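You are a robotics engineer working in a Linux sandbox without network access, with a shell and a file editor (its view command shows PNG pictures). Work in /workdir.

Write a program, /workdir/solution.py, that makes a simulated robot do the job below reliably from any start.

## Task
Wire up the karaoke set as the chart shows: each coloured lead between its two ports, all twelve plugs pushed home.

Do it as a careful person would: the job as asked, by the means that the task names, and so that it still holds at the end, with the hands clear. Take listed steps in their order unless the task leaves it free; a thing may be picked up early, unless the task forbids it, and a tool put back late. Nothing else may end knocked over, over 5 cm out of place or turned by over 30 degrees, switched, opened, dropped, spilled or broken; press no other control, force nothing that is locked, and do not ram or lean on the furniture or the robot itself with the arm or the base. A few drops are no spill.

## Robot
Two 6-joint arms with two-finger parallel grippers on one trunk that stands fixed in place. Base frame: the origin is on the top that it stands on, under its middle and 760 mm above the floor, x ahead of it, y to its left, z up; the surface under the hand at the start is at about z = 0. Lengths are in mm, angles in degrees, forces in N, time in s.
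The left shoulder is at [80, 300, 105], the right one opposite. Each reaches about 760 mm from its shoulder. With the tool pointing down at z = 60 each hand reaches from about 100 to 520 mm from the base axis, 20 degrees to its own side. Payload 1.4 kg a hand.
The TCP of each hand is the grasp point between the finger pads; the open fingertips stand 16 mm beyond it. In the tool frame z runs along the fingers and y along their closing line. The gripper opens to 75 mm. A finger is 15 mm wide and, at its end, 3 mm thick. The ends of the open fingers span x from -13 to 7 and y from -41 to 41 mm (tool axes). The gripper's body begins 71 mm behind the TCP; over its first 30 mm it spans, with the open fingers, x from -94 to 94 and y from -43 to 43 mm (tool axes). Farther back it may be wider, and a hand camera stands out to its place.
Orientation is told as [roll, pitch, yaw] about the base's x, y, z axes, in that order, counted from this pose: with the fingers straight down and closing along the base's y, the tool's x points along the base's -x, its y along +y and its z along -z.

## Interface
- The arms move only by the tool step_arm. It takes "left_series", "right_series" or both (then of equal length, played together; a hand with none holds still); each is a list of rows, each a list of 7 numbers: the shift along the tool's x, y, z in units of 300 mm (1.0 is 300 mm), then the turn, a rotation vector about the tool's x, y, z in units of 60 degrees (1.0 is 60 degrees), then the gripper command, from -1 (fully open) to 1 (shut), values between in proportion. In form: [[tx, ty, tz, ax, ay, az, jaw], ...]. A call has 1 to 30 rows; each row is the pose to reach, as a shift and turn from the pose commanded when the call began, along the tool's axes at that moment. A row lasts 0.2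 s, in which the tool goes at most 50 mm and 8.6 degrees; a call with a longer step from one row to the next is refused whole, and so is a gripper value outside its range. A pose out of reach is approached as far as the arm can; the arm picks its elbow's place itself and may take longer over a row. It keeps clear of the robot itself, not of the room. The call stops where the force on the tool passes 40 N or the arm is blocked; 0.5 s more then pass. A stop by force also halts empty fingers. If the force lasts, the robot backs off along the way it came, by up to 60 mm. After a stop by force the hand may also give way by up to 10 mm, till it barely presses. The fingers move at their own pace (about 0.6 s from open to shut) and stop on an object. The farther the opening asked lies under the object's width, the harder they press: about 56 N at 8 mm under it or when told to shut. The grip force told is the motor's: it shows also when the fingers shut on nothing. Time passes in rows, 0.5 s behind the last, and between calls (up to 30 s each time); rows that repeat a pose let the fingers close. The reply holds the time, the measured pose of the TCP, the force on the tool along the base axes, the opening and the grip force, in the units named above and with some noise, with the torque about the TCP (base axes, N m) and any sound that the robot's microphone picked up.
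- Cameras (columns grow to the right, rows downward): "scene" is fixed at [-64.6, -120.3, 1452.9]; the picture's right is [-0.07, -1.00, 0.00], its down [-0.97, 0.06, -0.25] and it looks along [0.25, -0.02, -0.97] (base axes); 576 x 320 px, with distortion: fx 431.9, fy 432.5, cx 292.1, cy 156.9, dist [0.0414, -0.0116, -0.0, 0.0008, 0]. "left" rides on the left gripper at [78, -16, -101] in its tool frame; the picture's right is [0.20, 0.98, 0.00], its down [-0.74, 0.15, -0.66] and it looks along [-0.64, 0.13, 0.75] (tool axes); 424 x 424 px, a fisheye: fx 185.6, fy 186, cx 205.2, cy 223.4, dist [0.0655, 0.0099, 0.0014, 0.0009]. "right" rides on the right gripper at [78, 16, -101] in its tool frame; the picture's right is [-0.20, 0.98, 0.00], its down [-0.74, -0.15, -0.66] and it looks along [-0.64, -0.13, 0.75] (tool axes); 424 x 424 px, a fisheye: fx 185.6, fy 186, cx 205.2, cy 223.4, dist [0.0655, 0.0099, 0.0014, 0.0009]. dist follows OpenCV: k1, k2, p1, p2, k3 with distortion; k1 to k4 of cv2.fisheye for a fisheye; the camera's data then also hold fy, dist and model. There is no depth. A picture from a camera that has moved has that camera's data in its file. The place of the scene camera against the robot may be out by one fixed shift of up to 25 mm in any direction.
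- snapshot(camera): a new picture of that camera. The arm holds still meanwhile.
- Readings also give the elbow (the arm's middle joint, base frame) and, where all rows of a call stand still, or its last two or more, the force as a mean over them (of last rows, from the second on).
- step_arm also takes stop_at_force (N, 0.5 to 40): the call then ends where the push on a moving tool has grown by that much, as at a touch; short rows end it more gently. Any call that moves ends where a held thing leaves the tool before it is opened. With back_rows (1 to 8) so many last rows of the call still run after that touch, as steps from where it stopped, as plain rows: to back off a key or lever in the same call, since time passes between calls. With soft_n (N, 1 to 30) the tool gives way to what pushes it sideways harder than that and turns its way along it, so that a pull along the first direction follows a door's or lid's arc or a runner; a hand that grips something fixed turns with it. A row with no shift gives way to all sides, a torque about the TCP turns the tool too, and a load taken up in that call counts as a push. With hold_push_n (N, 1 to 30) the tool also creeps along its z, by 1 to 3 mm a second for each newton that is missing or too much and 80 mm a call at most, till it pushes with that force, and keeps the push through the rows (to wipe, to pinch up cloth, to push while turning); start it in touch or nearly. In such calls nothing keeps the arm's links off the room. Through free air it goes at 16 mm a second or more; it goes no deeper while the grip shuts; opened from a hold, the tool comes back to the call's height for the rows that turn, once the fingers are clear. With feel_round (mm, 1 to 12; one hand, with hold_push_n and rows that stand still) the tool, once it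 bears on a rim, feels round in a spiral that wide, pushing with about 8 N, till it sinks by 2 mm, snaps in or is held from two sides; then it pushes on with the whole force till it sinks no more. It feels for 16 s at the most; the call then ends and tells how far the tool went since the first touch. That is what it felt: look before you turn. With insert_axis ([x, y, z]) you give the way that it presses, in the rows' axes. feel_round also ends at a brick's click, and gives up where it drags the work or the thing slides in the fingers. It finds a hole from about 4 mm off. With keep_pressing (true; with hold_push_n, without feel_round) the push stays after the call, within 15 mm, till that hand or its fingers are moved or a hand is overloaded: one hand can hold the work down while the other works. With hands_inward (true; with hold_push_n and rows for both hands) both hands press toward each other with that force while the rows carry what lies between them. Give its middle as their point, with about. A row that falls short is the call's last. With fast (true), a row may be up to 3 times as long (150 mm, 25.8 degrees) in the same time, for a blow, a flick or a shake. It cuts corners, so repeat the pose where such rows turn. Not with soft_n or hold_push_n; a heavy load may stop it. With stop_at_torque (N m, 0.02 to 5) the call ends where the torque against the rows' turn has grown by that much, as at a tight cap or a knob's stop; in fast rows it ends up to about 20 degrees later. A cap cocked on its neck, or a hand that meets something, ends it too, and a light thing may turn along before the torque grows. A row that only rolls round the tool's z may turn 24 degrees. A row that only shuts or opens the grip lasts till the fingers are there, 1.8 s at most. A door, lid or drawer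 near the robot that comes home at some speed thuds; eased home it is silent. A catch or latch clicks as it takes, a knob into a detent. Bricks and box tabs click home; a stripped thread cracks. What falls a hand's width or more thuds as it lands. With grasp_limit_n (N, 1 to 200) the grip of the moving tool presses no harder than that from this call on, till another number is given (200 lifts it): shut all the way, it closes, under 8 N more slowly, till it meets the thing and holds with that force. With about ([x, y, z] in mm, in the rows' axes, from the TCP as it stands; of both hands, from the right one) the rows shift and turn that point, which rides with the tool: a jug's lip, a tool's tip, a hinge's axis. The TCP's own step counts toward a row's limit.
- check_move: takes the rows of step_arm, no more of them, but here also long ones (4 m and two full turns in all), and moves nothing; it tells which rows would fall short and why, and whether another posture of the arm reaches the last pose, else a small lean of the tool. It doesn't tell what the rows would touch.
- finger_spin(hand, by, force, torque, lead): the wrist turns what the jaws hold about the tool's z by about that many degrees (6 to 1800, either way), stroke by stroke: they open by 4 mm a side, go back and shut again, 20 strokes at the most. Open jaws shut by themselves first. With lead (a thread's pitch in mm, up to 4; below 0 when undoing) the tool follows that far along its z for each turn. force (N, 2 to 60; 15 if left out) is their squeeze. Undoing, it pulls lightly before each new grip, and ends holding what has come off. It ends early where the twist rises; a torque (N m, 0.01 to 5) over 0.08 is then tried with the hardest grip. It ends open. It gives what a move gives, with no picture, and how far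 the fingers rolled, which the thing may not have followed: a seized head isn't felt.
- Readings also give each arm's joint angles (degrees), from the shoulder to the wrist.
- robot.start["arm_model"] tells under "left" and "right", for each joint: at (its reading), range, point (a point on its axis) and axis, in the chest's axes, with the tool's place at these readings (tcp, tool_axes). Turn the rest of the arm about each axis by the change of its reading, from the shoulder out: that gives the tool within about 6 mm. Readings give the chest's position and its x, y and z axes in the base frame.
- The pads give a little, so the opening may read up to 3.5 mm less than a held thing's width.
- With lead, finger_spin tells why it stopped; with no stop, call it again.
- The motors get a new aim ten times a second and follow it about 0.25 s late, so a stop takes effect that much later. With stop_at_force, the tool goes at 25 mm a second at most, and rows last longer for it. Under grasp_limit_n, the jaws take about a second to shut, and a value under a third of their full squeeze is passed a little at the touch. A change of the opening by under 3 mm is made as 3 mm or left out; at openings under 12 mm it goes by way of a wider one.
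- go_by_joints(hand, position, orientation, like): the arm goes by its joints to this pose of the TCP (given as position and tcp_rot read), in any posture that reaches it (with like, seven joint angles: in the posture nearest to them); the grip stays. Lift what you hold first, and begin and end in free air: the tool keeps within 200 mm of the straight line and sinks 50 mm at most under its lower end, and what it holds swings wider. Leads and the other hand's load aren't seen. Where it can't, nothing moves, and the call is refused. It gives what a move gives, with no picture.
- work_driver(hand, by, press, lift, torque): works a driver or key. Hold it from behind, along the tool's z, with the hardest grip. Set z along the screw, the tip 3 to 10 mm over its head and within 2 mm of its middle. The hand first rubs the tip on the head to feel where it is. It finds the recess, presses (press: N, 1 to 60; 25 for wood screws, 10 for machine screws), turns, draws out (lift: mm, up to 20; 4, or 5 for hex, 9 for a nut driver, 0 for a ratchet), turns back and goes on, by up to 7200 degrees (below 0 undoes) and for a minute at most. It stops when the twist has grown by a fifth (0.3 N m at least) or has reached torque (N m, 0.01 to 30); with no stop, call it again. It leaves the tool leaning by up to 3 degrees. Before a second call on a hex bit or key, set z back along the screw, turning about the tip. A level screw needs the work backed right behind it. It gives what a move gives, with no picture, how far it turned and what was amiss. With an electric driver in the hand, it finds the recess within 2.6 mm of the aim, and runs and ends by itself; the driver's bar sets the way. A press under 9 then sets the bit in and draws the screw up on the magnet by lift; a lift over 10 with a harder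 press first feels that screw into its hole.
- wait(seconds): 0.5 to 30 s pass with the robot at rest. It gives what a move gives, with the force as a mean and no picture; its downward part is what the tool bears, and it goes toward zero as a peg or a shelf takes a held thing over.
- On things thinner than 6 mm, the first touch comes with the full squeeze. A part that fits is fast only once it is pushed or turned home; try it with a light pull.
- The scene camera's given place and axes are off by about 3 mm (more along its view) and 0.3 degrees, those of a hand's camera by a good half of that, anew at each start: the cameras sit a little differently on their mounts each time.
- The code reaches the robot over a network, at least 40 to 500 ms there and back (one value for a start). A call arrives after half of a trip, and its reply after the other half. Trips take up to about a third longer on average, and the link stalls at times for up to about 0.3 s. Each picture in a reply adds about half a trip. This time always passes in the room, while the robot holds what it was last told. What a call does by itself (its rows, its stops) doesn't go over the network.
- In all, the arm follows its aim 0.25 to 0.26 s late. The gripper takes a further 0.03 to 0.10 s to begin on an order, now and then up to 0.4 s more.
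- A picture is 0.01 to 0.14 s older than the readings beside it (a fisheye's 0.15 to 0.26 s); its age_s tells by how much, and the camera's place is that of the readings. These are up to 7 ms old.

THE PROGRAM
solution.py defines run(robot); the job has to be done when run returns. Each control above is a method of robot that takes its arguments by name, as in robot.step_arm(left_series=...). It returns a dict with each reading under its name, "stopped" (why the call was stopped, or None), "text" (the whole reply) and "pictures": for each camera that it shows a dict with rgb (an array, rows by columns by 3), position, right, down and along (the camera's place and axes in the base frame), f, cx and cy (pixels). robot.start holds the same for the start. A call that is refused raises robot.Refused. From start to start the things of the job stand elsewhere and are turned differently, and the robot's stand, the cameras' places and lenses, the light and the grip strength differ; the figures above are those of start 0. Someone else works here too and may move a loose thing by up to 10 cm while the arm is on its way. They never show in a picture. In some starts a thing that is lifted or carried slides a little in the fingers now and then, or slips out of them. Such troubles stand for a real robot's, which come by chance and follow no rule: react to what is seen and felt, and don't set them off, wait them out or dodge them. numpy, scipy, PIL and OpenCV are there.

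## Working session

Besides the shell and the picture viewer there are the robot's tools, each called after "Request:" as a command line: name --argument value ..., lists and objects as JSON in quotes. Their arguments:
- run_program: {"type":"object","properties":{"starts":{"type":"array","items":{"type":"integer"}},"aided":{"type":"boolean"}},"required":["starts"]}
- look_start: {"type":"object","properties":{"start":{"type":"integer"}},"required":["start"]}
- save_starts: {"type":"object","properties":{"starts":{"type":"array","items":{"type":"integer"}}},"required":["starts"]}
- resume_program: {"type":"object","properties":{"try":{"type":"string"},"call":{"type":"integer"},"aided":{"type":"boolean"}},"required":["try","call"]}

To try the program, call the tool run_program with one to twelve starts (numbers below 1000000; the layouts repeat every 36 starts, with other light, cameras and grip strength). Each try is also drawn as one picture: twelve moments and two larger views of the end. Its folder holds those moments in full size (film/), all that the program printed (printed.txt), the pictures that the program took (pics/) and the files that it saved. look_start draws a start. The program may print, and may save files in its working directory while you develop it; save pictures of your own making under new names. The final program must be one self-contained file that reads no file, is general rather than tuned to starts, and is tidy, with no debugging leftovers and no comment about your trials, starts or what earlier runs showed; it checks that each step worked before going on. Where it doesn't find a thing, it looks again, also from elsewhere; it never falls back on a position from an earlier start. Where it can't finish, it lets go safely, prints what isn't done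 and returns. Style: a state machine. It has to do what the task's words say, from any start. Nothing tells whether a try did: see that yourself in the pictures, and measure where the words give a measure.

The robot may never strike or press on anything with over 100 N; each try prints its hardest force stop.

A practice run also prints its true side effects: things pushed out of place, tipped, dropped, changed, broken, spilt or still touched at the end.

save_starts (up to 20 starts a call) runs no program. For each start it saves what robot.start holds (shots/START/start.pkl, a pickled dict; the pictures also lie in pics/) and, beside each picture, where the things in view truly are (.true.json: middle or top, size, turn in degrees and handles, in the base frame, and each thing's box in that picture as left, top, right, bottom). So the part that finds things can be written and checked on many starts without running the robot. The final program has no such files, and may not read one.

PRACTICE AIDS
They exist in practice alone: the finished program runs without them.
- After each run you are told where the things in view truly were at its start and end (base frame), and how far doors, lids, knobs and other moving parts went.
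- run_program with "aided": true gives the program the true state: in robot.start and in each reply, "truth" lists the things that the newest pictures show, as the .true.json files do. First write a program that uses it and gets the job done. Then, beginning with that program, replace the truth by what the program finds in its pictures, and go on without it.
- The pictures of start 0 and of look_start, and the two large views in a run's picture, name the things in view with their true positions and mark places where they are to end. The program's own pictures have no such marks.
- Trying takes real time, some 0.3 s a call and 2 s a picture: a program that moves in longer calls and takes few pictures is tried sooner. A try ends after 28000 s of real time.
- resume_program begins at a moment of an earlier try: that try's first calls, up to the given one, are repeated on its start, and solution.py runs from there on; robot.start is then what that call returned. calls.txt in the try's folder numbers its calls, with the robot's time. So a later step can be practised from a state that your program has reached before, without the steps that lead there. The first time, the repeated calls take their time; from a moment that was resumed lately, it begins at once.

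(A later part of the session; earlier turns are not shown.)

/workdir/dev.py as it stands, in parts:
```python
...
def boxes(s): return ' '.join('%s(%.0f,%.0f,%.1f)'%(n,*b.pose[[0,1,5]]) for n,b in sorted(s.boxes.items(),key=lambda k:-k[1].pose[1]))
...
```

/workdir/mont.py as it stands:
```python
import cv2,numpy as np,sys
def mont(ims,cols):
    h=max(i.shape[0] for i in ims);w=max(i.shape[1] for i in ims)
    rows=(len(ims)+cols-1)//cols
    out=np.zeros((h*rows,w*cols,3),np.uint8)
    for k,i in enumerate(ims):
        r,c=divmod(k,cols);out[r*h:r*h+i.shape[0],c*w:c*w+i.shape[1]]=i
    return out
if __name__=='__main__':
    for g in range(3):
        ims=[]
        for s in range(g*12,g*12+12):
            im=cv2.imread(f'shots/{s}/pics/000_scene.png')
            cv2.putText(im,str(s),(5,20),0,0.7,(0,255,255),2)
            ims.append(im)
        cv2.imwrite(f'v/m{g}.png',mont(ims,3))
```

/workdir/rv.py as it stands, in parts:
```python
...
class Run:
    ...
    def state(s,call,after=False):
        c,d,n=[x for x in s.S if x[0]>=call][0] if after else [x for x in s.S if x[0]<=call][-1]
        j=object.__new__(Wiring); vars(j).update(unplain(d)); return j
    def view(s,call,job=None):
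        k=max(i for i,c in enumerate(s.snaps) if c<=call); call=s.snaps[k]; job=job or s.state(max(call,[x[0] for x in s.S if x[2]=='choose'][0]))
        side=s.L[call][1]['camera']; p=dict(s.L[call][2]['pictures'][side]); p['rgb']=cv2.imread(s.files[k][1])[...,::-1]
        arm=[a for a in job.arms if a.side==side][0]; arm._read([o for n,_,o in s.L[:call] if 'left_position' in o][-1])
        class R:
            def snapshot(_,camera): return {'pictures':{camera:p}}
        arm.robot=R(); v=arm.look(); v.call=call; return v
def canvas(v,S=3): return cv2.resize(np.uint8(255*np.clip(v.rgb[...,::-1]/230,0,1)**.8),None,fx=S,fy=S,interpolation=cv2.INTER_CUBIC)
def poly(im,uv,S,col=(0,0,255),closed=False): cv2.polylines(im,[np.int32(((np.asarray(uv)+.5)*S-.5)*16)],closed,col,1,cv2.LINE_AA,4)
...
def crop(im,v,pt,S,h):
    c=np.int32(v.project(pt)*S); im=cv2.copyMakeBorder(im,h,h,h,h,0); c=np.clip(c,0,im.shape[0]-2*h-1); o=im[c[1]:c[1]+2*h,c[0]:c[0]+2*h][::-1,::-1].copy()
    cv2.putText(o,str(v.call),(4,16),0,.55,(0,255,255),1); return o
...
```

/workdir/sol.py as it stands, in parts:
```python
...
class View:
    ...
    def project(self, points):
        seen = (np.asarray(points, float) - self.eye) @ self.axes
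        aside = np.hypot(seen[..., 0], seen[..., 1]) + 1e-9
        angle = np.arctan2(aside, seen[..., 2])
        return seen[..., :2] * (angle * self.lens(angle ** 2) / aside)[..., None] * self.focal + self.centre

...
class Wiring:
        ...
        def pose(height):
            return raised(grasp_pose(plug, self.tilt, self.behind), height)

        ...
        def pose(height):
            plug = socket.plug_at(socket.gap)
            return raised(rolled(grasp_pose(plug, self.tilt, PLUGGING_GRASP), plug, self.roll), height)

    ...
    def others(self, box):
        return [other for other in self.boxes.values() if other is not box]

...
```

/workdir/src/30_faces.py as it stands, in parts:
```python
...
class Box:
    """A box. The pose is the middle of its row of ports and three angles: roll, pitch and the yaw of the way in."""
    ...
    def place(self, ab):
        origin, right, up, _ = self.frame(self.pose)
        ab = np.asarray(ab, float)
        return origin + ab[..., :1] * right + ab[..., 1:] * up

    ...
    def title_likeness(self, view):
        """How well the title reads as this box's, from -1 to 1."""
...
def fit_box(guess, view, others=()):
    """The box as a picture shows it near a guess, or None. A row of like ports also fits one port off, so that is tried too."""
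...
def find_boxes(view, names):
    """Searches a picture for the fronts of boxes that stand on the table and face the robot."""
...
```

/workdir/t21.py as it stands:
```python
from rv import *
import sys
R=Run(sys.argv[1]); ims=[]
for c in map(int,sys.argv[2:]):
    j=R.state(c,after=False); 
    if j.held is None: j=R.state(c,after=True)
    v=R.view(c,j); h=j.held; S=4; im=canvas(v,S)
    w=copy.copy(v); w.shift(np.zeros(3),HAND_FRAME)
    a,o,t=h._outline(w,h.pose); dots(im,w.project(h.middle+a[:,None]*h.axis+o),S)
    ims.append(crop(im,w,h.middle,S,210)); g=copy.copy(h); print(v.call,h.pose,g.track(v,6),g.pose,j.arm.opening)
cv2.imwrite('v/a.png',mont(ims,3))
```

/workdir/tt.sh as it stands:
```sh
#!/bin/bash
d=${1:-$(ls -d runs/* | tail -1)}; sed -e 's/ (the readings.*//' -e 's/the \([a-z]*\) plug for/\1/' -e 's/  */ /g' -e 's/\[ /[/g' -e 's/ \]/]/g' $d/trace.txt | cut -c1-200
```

```bash
cd /workdir && cat > t26.py <<'EOF'
from rv import *
import sys
R=Run(sys.argv[1]); name=sys.argv[2]; ims=[]
for c in map(int,sys.argv[3:]):
    j=R.state(c); v=R.view(c,j); b=j.boxes[name]; im=canvas(v,2); P=b.panel
    def dr(b,col): poly(im,v.project(b.place([(-P.half_width,P.foot),(P.half_width,P.foot),(P.half_width,P.top),(-P.half_width,P.top)])),2,col,closed=True)
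    dr(b,(0,0,255))
    t=fit_box(Box(name,b.pose,b.yaw),v,j.others(b)); f=find_boxes(v,[name])
    print(v.call,b.pose,'fit',t and (t.pose,round(t.share,2),round(t.title_likeness(v),2)),'find',[(t.pose,round(t.share,2),round(t.title_likeness(v),2)) for t in f])
    if t: dr(t,(0,255,0))
    ims.append(crop(im,v,b.pose[:3],2,210))
cv2.imwrite('v/a.png',mont(ims,3))
EOF
python t26.py 038_start29 MICS 58 61 64 442 818 821
```

```text
58 [420.   79.3  28.1   0.2   2.9   1.9] fit None find []
61 [420.   79.3  28.1   0.2   2.9   1.9] fit None find []
64 [426.   91.6  32.6   3.4  -1.6   1.2] fit (array([435.3,  34.2,  27.3,  -1.6,  -1.9,   5.2]), np.float64(0.67), 0.0) find [(array([432.7,  92.3,  28.7,  -0.1,   0.2,  -7.4]), np.float64(0.86), np.float64(0.94))]
442 [426.   91.6  32.6   3.4  -1.6   1.2] fit None find [(array([428.5, 103.6,  31.1,   0.4,  -0.5, -10. ]), np.float64(0.83), np.float64(0.93))]
818 [431.4 100.6  28.1  -0.5   1.3 -11.1] fit None find []
821 [444.8  88.5  28.   -0.1   0.5  -2. ] fit (array([444.7,  88.5,  28. ,  -0.3,   0.4,  -2.4]), np.float64(0.86), np.float64(0.95)) find [(array([444.9,  88.4,  27.9,  -0.1,   0.6,  -2. ]), np.float64(0.86), np.float64(0.95))]
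```

View /workdir/v/a.png

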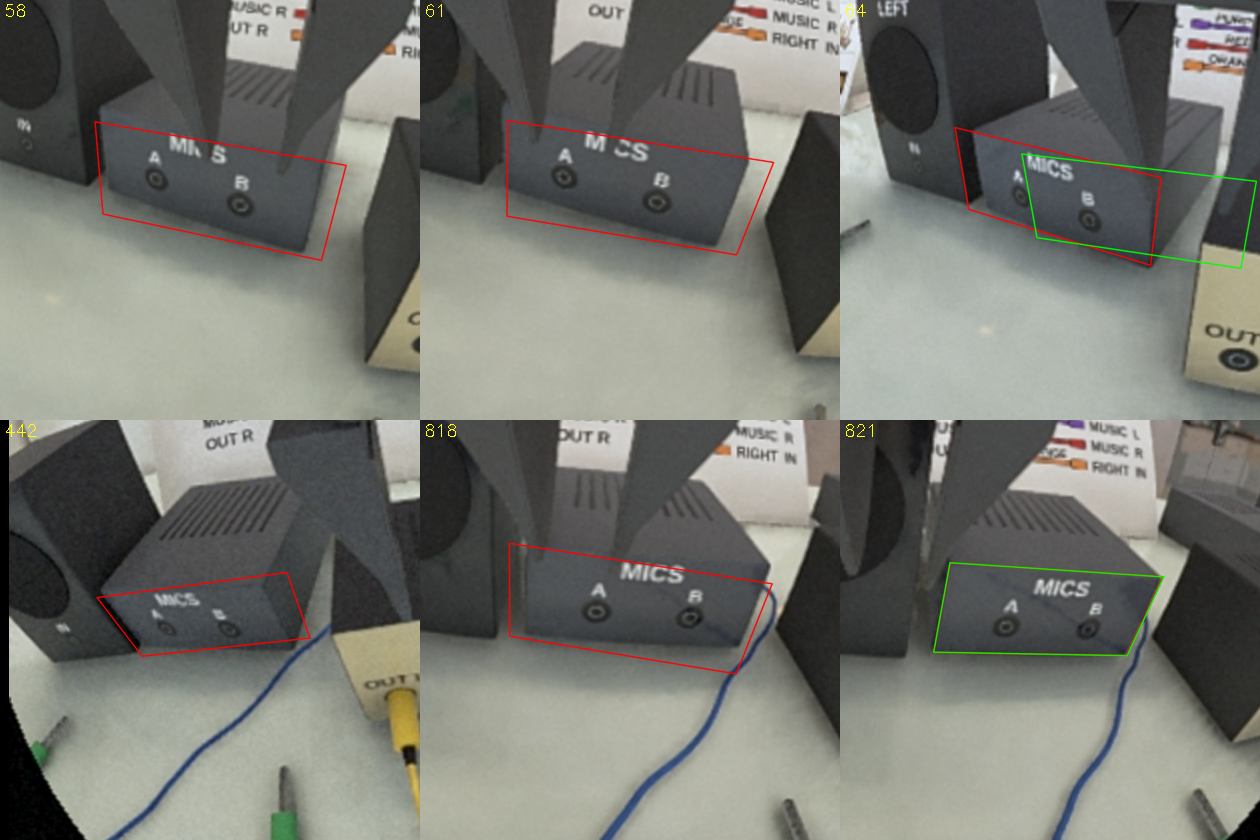

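```bash
cd /workdir && ./tt.sh runs/038_start29 | sed -n '450,530p'
```

```text
1240 seen 14.5 miss 8.1 [554.1 -311.1 10.2] True
1241 T6.0 > -24.5 side 5.7 up -5.0 f [-1. -0. -4.]
1242 seen 22.6 miss 7.5 [556.6 -311.7 11.1] True
1243 ! None snap []
1243 T6.0 > -28.0 side 2.4 up -3.8 f [-5. 1. -3.]
1246 VERIFY purple MUSIC L right
1250 note MUSIC True [556.6 -311.7 26. 11.1] [567.3 -311.6 28.1 0.7 0.3 9.3]
1250 measure L True 0.0 seen -1.9 sharp 0.13 True [567.3 -311.6 9.3]
1250 SEARCH purple MUSIC L right
1286 LEFT(438,234,-0.9) MICS(445,88,-2.0) MIXER(351,-107,-0.2) MUSIC(567,-312,9.3) RIGHT(455,-521,-16.7) 
 bl(258,329,46) ye(267,287,-7) gr(338,251,-28) gr(282,30,0) re(330,-65,117) or(286,-178,-2) re(252,-507,-45) or(239,-618,-5)
1286 SEARCH purple MUSIC L right
1325 LEFT(438,234,-0.9) MICS(445,88,-2.0) MIXER(351,-107,-0.2) MUSIC(567,-312,9.3) RIGHT(455,-521,-16.7) 
 bl(259,328,45) ye(267,287,-7) gr(338,251,-28) gr(283,28,-1) re(330,-65,117) or(288,-174,0) re(254,-506,-46) or(241,-618,-5)
1325 LOCATE red MUSIC R right
1329 PICK red MUSIC R right tilt 46 0 8.0 [254. -506.1 5.2 -1. -45.7] spot None
1336 hold [12.3 0. -10.6 -2.8 0.] 10.6 f [-0. -1. 3.]
1338 CARRY red MUSIC R right
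1344 gap 13.8 side 1.1 up -25.5 box [569.1 -312.3 26. 8.4] held [2.1 -10.6 -2.8 -0.] f [0. -0. 1.]
1344 ENTER red MUSIC R right
1346 gap 6.7 side -2.1 up -1.8 box [568.8 -313.3 25.5 7.7] held [2.6 -10.3 -2.9 -0.] f [0. 0. 0.]
1348 gap 3.7 side 0.2 up 1.3 box [568.9 -313.1 25.4 7.5] held [2. -10.3 -2.7 -0.] f [-0. -0. -0.]
1350 gap 3.0 side 0.7 up 5.2 box [568.9 -312.1 25.4 7.5] held [2. -10.7 -2.7 -0.] f [-3. 1. -0.]
1351 P2.0 > 2.3 side 0.1 up 0.9 f [-2. -0. -0.]
1352 gap 3.0 side -0.2 up 0.6 box [569.5 -312. 25.8 7.5] held [2.3 -9.8 -3. -0.] f [-2. -0. -0.]
1353 P3.5 > 2.5 side -0.2 up 0.2 f [-4. -0. 2.]
1353 PUSH red MUSIC R right
1354 T6.0 > -6.4 side -0.6 up -3.0 f [-3. 0. -3.]
1355 seen 7.1 miss 2.5 [569.1 -313. 7.1] True
1356 T6.0 > -10.3 side -0.8 up -2.0 f [-8. 0. -2.]
1357 seen 7.6 miss 1.6 [571.5 -312.6 7.5] True
1358 T7.5 > -15.6 side 0.5 up -2.4 f [-10. 0. -3.]
1359 seen 12.0 miss 2.7 [575.4 -314.4 7.4] True
1360 T7.5 > -20.0 side -1.3 up -2.3 f [-8. -1. -2.]
1361 seen 14.7 miss 2.9 [580.7 -314.5 7.5] True
1364 VERIFY red MUSIC R right
1368 note MUSIC True [580.7 -314.5 27.2 7.5] [580.2 -313.9 29.2 -0. -0.2 10.6]
1368 measure R True 2.8 seen 2.8 sharp 0.15 False [580.2 -313.9 10.6]
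1368 measure L True 0.0 seen -1.4 sharp 0.15 True [580.2 -313.9 10.6]
1368 REGRIP red MUSIC R right
1375 hold [16.9 0. -11.1 -1.9 0.] 10.6 f [-0. 0. -0.]
1376 gap -11.3 side -1.4 up -1.0 box [584.9 -314. 25.6 10.1] held [2. -9.9 -2.1 -0.] f [-0. 0. -0.]
1376 PUSH red MUSIC R right
1377 ! None snap []
1377 T6.0 > -14.2 side -1.9 up -2.5 f [-7. -0. -2.]
1380 VERIFY red MUSIC R right
1384 note MUSIC True [584.9 -314. 25.6 10.1] [578.2 -314.9 29.6 0.1 -0.4 10.6]
1384 measure R True 0.0 seen 2.0 sharp 0.15 True [578.2 -314.9 10.6]
1384 measure L True 0.0 seen -0.2 sharp 0.15 True [578.2 -314.9 10.6]
1384 SEARCH red MUSIC R right
1420 LEFT(438,234,-0.9) MICS(445,88,-2.0) MIXER(351,-107,-0.2) MUSIC(578,-315,10.6) RIGHT(455,-521,-16.7) 
 bl(258,329,45) ye(267,287,-7) gr(337,252,-29) gr(282,30,0) re(293,-54,55) or(294,-194,-11) or(240,-619,-6)
1420 SEARCH red MUSIC R right
1459 LEFT(438,234,-0.9) MICS(445,88,-2.0) MIXER(351,-107,-0.2) MUSIC(578,-315,10.6) RIGHT(455,-521,-16.7) 
 bl(259,328,45) ye(268,286,-8) gr(338,250,-29) gr(283,28,-2) re(294,-56,55) or(294,-194,-11) or(242,-618,-6)
1459 LOCATE orange RIGHT IN right
1463 PICK orange RIGHT IN right tilt 46 0 8.0 [242.7 -617.2 6. -2.4 -4.5] spot None
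1470 hold [15.7 0. -9.6 -2.7 0.] 13.4 f [-0. -1. 2.]
1472 CARRY orange RIGHT IN right
1475 note RIGHT True [454.8 -520.9 30. -16.7] [459.1 -520.3 26.9 -0. -0.1 -12.8]
1478 gap 17.4 side 0.1 up -22.9 box [459.8 -521.4 25.5 -10.8] held [2. -9.6 -3.1 -0.] f [-0. -1. 2.]
1478 ENTER orange RIGHT IN right
1480 gap 7.7 side 0.0 up -1.0 box [459.8 -522.9 23.6 -11.3] held [1.2 -9.7 -2.7 -0.] f [-1. 1. -1.]
1482 gap 3.5 side -0.1 up -0.1 box [460.3 -522.3 24.7 -12.2] held [2. -9.2 -2.7 -0.] f [-1. 0. -1.]
1484 gap -3.3 side -0.2 up -1.2 box [460.4 -522.1 24.1 -12.5] held [1.9 -10. -2.4 -0.] f [-2. 2. -0.]
1485 P2.0 > -6.4 side 0.1 up -1.5 f [-0. 0. -1.]
1486 gap -6.5 side -0.2 up -2.2 box [460.2 -522.7 24. -12.6] held [1.7 -9.7 -2.1 -0.] f [-0. 0. -1.]
1487 P3.5 > -10.0 side 0.3 up -2.7 f [-1. 1. 0.]
1487 PUSH orange RIGHT IN right
1488 T6.0 > -18.5 side 0.4 up -6.0 f [-3. 2. -5.]
1489 seen 18.0 miss 4.5 [460.5 -523.5 -12.1] True
1490 T6.0 > -23.5 side -1.6 up -2.9 f [-5. 2. -2.]
1491 seen 23.1 miss 3.0 [461.1 -522.5 -11.8] True
1492 ! None snap []
1492 T6.0 > -27.9 side -0.1 up -2.9 f [-5. 2. -2.]
1495 VERIFY orange RIGHT IN right
1499 note RIGHT True [461.1 -522.5 25.5 -11.8] [458.4 -519.1 28.5 -0.1 -0.1 -12.8]
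1499 measure IN True 0.0 seen 0.6 sharp 0.15 True [458.4 -519.1 -12.8]
1499 SEARCH orange RIGHT IN right
1535 LEFT(438,234,-0.9) MICS(445,88,-2.0) MIXER(351,-107,-0.2) MUSIC(578,-315,10.6) RIGHT(458,-519,-12.8) 
 bl(258,329,45) ye(267,287,-7) gr(338,251,-29) gr(282,30,0) re(295,-54,56) or(293,-191,-9)
```

```bash
cd /workdir && for r in 038_start18 036_start10 035_start0; do echo $r; ./tt.sh runs/$r | grep -E "PUSH| T[0-9]|seen .* miss|snap" | awk '/PUSH/{printf "\n%s %s %s %s %s:", $1,$3,$4,$5,$6} / T[0-9]/{printf " %s",$2} /seen/{printf "=%s(%s)",$3,$6} /snap/{printf " SNAP"}'; echo; done
```

```text
038_start18

92 yellow MIXER MIC 1: T6.0=13.3([361.4) T6.0=20.0([361.1) T6.0=23.1([361.4) T6.0=26.1([361.5) T6.0=29.0([361.7) SNAP T6.0
253 red MIXER MUSIC R: T6.0=7.4([362.5) SNAP T6.0
293 purple MIXER MUSIC L: T6.0=9.5([362.3) T6.0=10.6([362.5) T7.5=12.9([362.9) SNAP T7.5
337 orange MIXER OUT R: T6.0=11.2([360.6) T6.0=18.1([360.6) T6.0=23.3([360.8) SNAP T6.0
403 blue MIXER OUT L: T6.0=20.1([358.8) T6.0=24.7([358.7) T6.0=29.0([359.) SNAP T6.0
445 green MIXER MIC 2: T6.0=13.6([358.6) T6.0=20.3([358.4) T6.0=24.5([358.4) T6.0=29.3([358.2) SNAP T6.0
489 purple MUSIC L right: T6.0=8.3([462.) SNAP T6.0
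532 green MICS B left: T6.0=18.9([425.9) T6.0=21.5([427.8) T6.0=23.7([428.7) T6.0=26.9([428.7) T6.0=30.4([429.) SNAP T6.0
582 red MUSIC R right: T6.0=8.0([462.5) T6.0=9.4([462.6) SNAP T7.5
624 yellow MICS A left: T6.0=18.9([430.8) T6.0=23.3([431.) T6.0=27.0([431.2) SNAP T6.0
668 orange RIGHT IN right: T6.0=15.3([466.6) T6.0=18.2([466.7) T6.0=20.0([466.6) T6.0=22.4([466.7) T6.0=24.9([466.7) T6.0=27.5([466.7) SNAP T6.0
752 blue LEFT IN left: T6.0=16.0([440.9) T6.0=20.3([441.1) T6.0=24.4([441.3) SNAP T6.0
036_start10

115 yellow MIXER MIC 1: T6.0 T6.0 T6.0 SNAP T6.0
204 orange MIXER OUT R: T6.0 T6.0 T6.0 T6.0 SNAP T6.0
246 red MIXER MUSIC R: T6.0 T6.0 T6.0 SNAP T6.0
285 purple MIXER MUSIC L: T6.0 T6.0 SNAP T6.0
346 blue MIXER OUT L: T6.0 T6.0 T6.0 T6.0 SNAP T6.0
386 green MIXER MIC 2: T6.0 T6.0 T6.0 T6.0 SNAP T6.0
462 purple MUSIC L right: T6.0 T6.0 T6.0 T7.5 SNAP T7.5
505 green MICS B left: T6.0 T6.0 T6.0 T6.0 T6.0 SNAP T6.0
550 red MUSIC R right: T6.0 T6.0 SNAP T6.0
590 yellow MICS A left: T6.0 T6.0 T6.0 SNAP T6.0
631 orange RIGHT IN right: T6.0 T6.0 T6.0 SNAP T6.0
671 blue LEFT IN left: T6.0 T6.0 T6.0 T6.0 SNAP T6.0
035_start0

67 green MICS B left: gap gap gap gap SNAP gap
151 yellow MICS A left: gap gap gap gap gap SNAP gap
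259 blue LEFT IN left: gap gap gap SNAP gap
309 purple MUSIC L right: gap gap
328 purple MUSIC L right: SNAP gap
372 red MUSIC R right: gap gap gap SNAP gap
418 orange RIGHT IN right: gap gap gap gap gap gap SNAP gap
472 red MIXER MUSIC R: gap gap SNAP gap
544 yellow MIXER MIC 1: gap gap SNAP gap
589 green MIXER MIC 2: gap gap gap gap SNAP gap
748 orange MIXER OUT R: gap gap gap gap gap SNAP gap
821 purple MIXER MUSIC L: gap gap SNAP gap
867 blue MIXER OUT L: gap gap gap gap gap SNAP gap
```

```bash
cd /workdir && ./tt.sh runs/038_start29 | sed -n '430,452p'; python t26.py 038_start29 MUSIC 1232 1236 1238 1240 1242 1250
```

```text
1135 SEARCH purple MIXER MUSIC L right
1171 LEFT(438,234,-0.9) MICS(445,88,-2.0) MIXER(351,-107,-0.2) MUSIC(552,-307,9.1) RIGHT(455,-521,-16.7) 
 bl(258,329,45) ye(266,288,-7) gr(338,251,-29) gr(282,31,1) or(276,-165,-1) pu(274,-434,-44) re(253,-507,-50) or(239,-618,-4)
1171 SEARCH purple MIXER MUSIC L right
1210 LEFT(438,234,-0.9) MICS(445,88,-2.0) MIXER(351,-107,-0.2) MUSIC(552,-307,9.1) RIGHT(455,-521,-16.7) 
 bl(259,329,45) ye(268,286,-7) gr(339,251,-28) gr(283,28,-1) re(333,-65,130) or(277,-164,-1) pu(275,-434,-44) re(256,-504,-51) or(242,-618,-5)
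1210 LOCATE purple MUSIC L right
1214 PICK purple MUSIC L right tilt 46 14 8.0 [275.7 -433.8 5.3 -1.4 -44.1] spot None
1221 hold [13.9 0. -11. -2.7 0.] 10.2 f [-1. 1. 3.]
1223 CARRY purple MUSIC L right
1229 gap 11.5 side 2.8 up -20.7 box [550.3 -305.9 27.2 10.5] held [2.3 -10.8 -2.9 -0.] f [-6. 0. -1.]
1229 ENTER purple MUSIC L right
1231 gap 6.4 side -2.0 up 1.3 box [549.4 -307.4 26.3 11.] held [1.5 -10.8 -3.2 -0.] f [0. -0. 0.]
1233 gap 3.8 side -1.5 up 0.1 box [549.8 -306.8 26.2 11.1] held [2.3 -10.8 -3.4 -0.] f [-1. 0. 1.]
1235 gap -2.6 side -0.5 up 0.5 box [549.6 -308. 26. 11.1] held [1.8 -10.9 -3.3 -0.] f [-1. 0. -0.]
1236 P2.0 > -6.2 side -0.0 up -2.1 f [-2. -2. -1.]
1237 gap -3.3 side 0.2 up -2.9 box [552.3 -307.1 25.5 10.7] held [1.9 -11. -3. -0.] f [-2. -2. -1.]
1238 P3.5 > -7.8 side -0.4 up -2.0 f [-1. -1. -0.]
1238 PUSH purple MUSIC L right
1239 T6.0 > -15.8 side 11.0 up -4.7 f [-4. -1. -4.]
1240 seen 14.5 miss 8.1 [554.1 -311.1 10.2] True
1241 T6.0 > -24.5 side 5.7 up -5.0 f [-1. -0. -4.]
1242 seen 22.6 miss 7.5 [556.6 -311.7 11.1] True
1231 [ 550.3 -305.9   27.2    0.8    1.4   10.5] fit (array([ 547.9, -307.2,   26.6,    1. ,    1.1,   11.7]), np.float64(0.5), 0.0) find []
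1235 [ 550.3 -305.9   27.2    0.8    1.4   10.5] fit (array([ 550.4, -308.2,   25.9,    0.4,    1.4,   10.9]), np.float64(0.5), 0.0) find []
1237 [ 552.3 -307.1   25.5    0.4    2.2   10.7] fit None find []
1240 [ 552.3 -307.1   25.5    0.4    2.2   10.7] fit (array([ 536.4, -312.2,   28.3,   -0.2,   -0.2,   20.1]), np.float64(0.33), 0.0) find []
1242 [ 552.3 -307.1   25.5    0.4    2.2   10.7] fit (array([ 540.7, -309.2,   27.1,    0.4,   -1.1,   19.8]), np.float64(0.33), 0.0) find []
1250 [ 567.3 -311.6   28.1    0.7    0.3    9.3] fit (array([ 567.4, -311.6,   28.1,    0.7,    0.3,    9.3]), np.float64(0.83), np.float64(0.91)) find []
```

View /workdir/v/a.png

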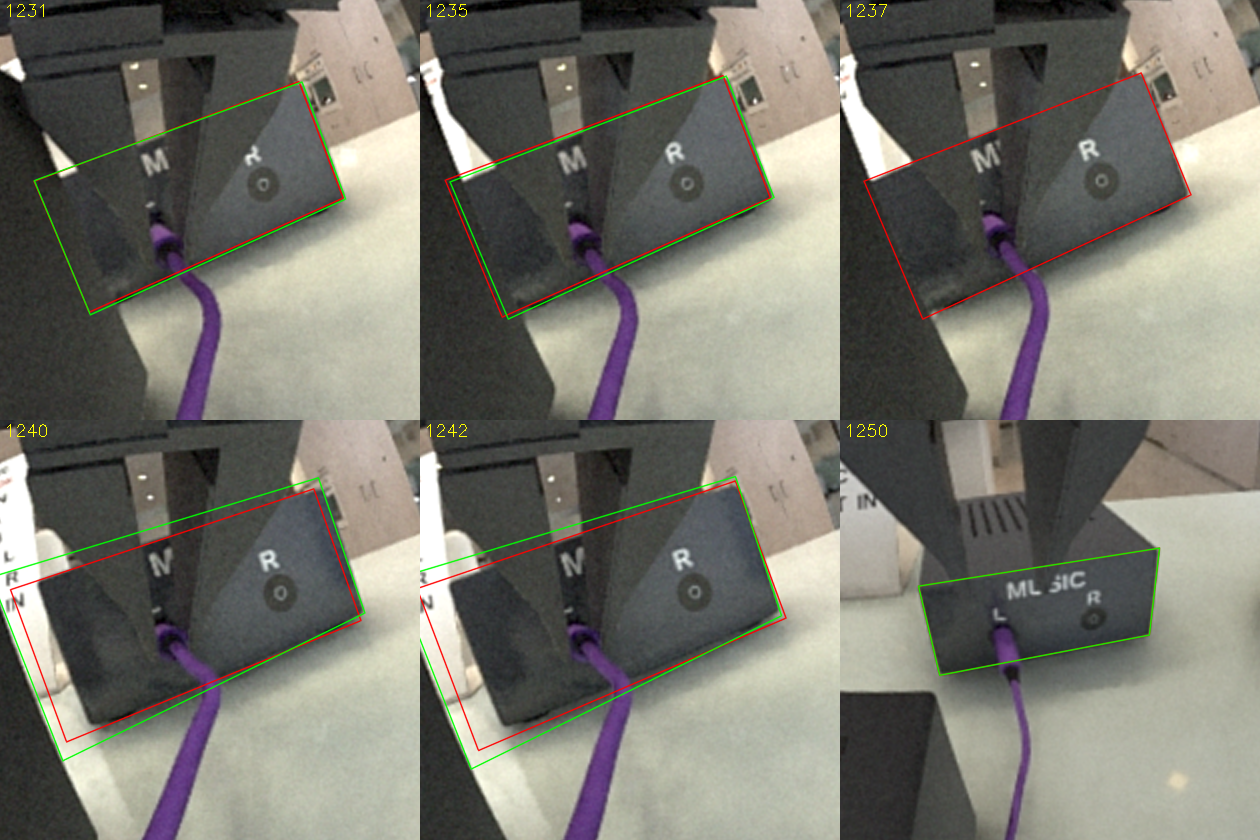

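```bash
cd /workdir && ./tt.sh runs/038_start29 | grep -E "TROUBLE" | cut -c1-120; python t21.py 038_start29 185 2283 1223 1338 146 276
```

```text
 185 TROUBLE green MIXER MIC 2 does not show between the fingers
 354 TROUBLE orange MIXER OUT R did not find its hole
 432 TROUBLE the right arm cannot reach [585. -10. 51.]
 438 TROUBLE blue MIXER OUT L is not in its port
 711 TROUBLE red MIXER MUSIC R did not find its hole
1086 TROUBLE the fingers do not hold purple MIXER MUSIC L by its body
1100 TROUBLE the fingers do not hold purple MIXER MUSIC L by its body
1114 TROUBLE the fingers do not hold purple MIXER MUSIC L by its body
1128 TROUBLE the fingers do not hold purple MIXER MUSIC L by its body
2189 TROUBLE orange MIXER OUT R and its port are not both in sight
2283 TROUBLE red MIXER MUSIC R does not show between the fingers
2496 TROUBLE orange MIXER OUT R does not show between the fingers
2801 TROUBLE orange MIXER OUT R does not show between the fingers
2895 TROUBLE orange MIXER OUT R does not show between the fingers
2989 TROUBLE orange MIXER OUT R does not show between the fingers
3083 TROUBLE orange MIXER OUT R does not show between the fingers
3177 TROUBLE orange MIXER OUT R does not show between the fingers
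185 [17.1  0.  -9.6 -2.2  0. ] False [17.1  0.  -9.6 -2.2  0. ] 13.1
2283 [15.3  0.  -9.5 -2.5  0. ] False [15.3  0.  -9.5 -2.5  0. ] 10.6
1223 [ 13.9   1.4 -11.3  -2.9  -0. ] True [ 13.9   1.4 -11.   -3.2  -0. ] 10.2
1338 [12.3  2.2 -9.6 -2.8 -0. ] True [12.2  2.2 -9.9 -3.7 -0. ] 10.6
146 [15.9  1.9 -9.1 -2.8 -0. ] True [15.9  1.4 -9.7 -2.9 -0. ] 13.1
276 [15.2  2.  -9.1 -2.8 -0. ] True [15.2  2.  -9.2 -3.1 -0. ] 13.1
```

View /workdir/v/a.png

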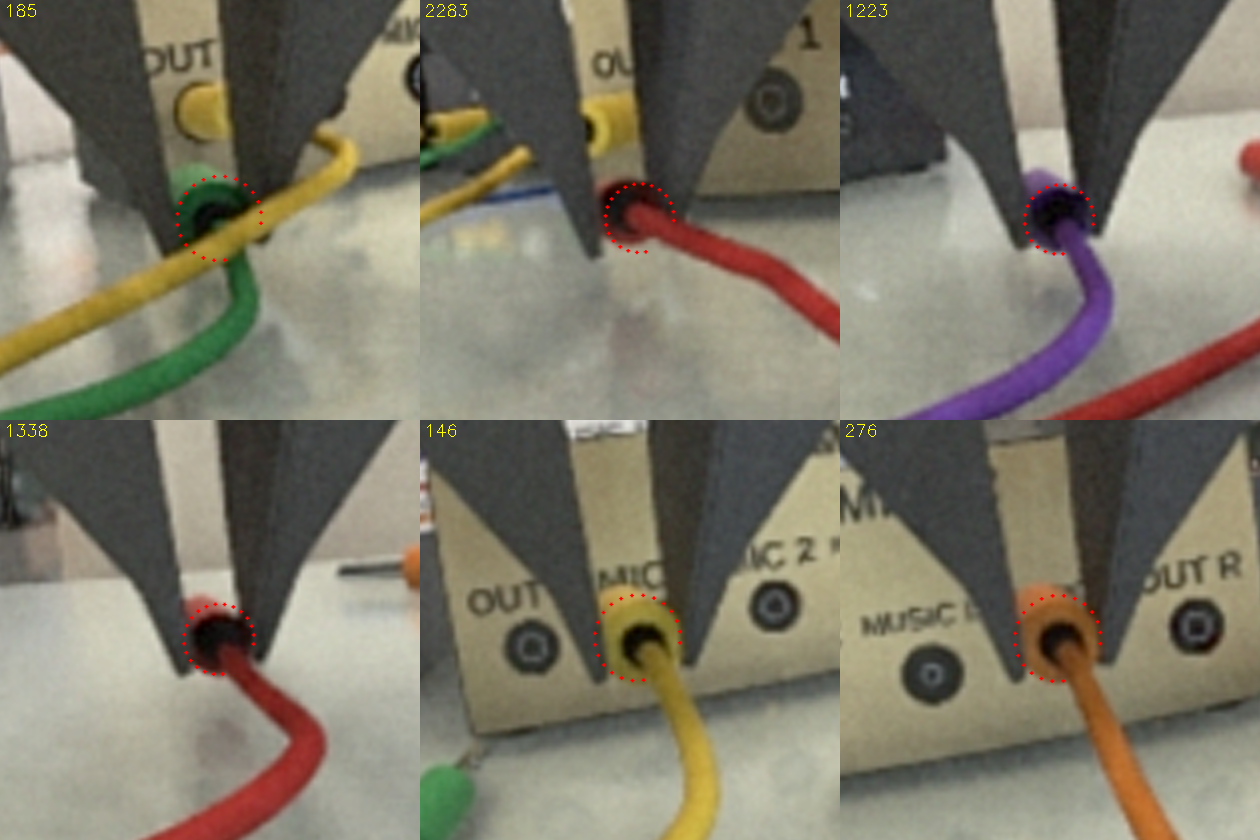

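```bash
cd /workdir && python t21.py 038_start29 2189 2496 2801 3177 1086 1100
```

```text
2189 [  6.6   3.2 -13.5  -4.5  -0. ] True [  6.6   3.6 -13.6  -4.6  -0. ] 13.4
2496 [ 10.2   0.  -11.9  -3.6   0. ] False [ 10.2   0.  -11.9  -3.6   0. ] 13.4
2801 [  7.3   0.  -14.9  -4.6   0. ] False [  7.3   0.  -14.9  -4.6   0. ] 13.4
3177 [13.2  0.  -9.9 -2.8  0. ] False [13.2  0.  -9.9 -2.8  0. ] 13.4
1084 [ 17.4   0.  -10.9  -1.8   0. ] False [ 17.4   0.  -10.9  -1.8   0. ] 24.6
1098 [ 17.1   0.  -10.5  -1.8   0. ] False [ 17.1   0.  -10.5  -1.8   0. ] 25.0
```

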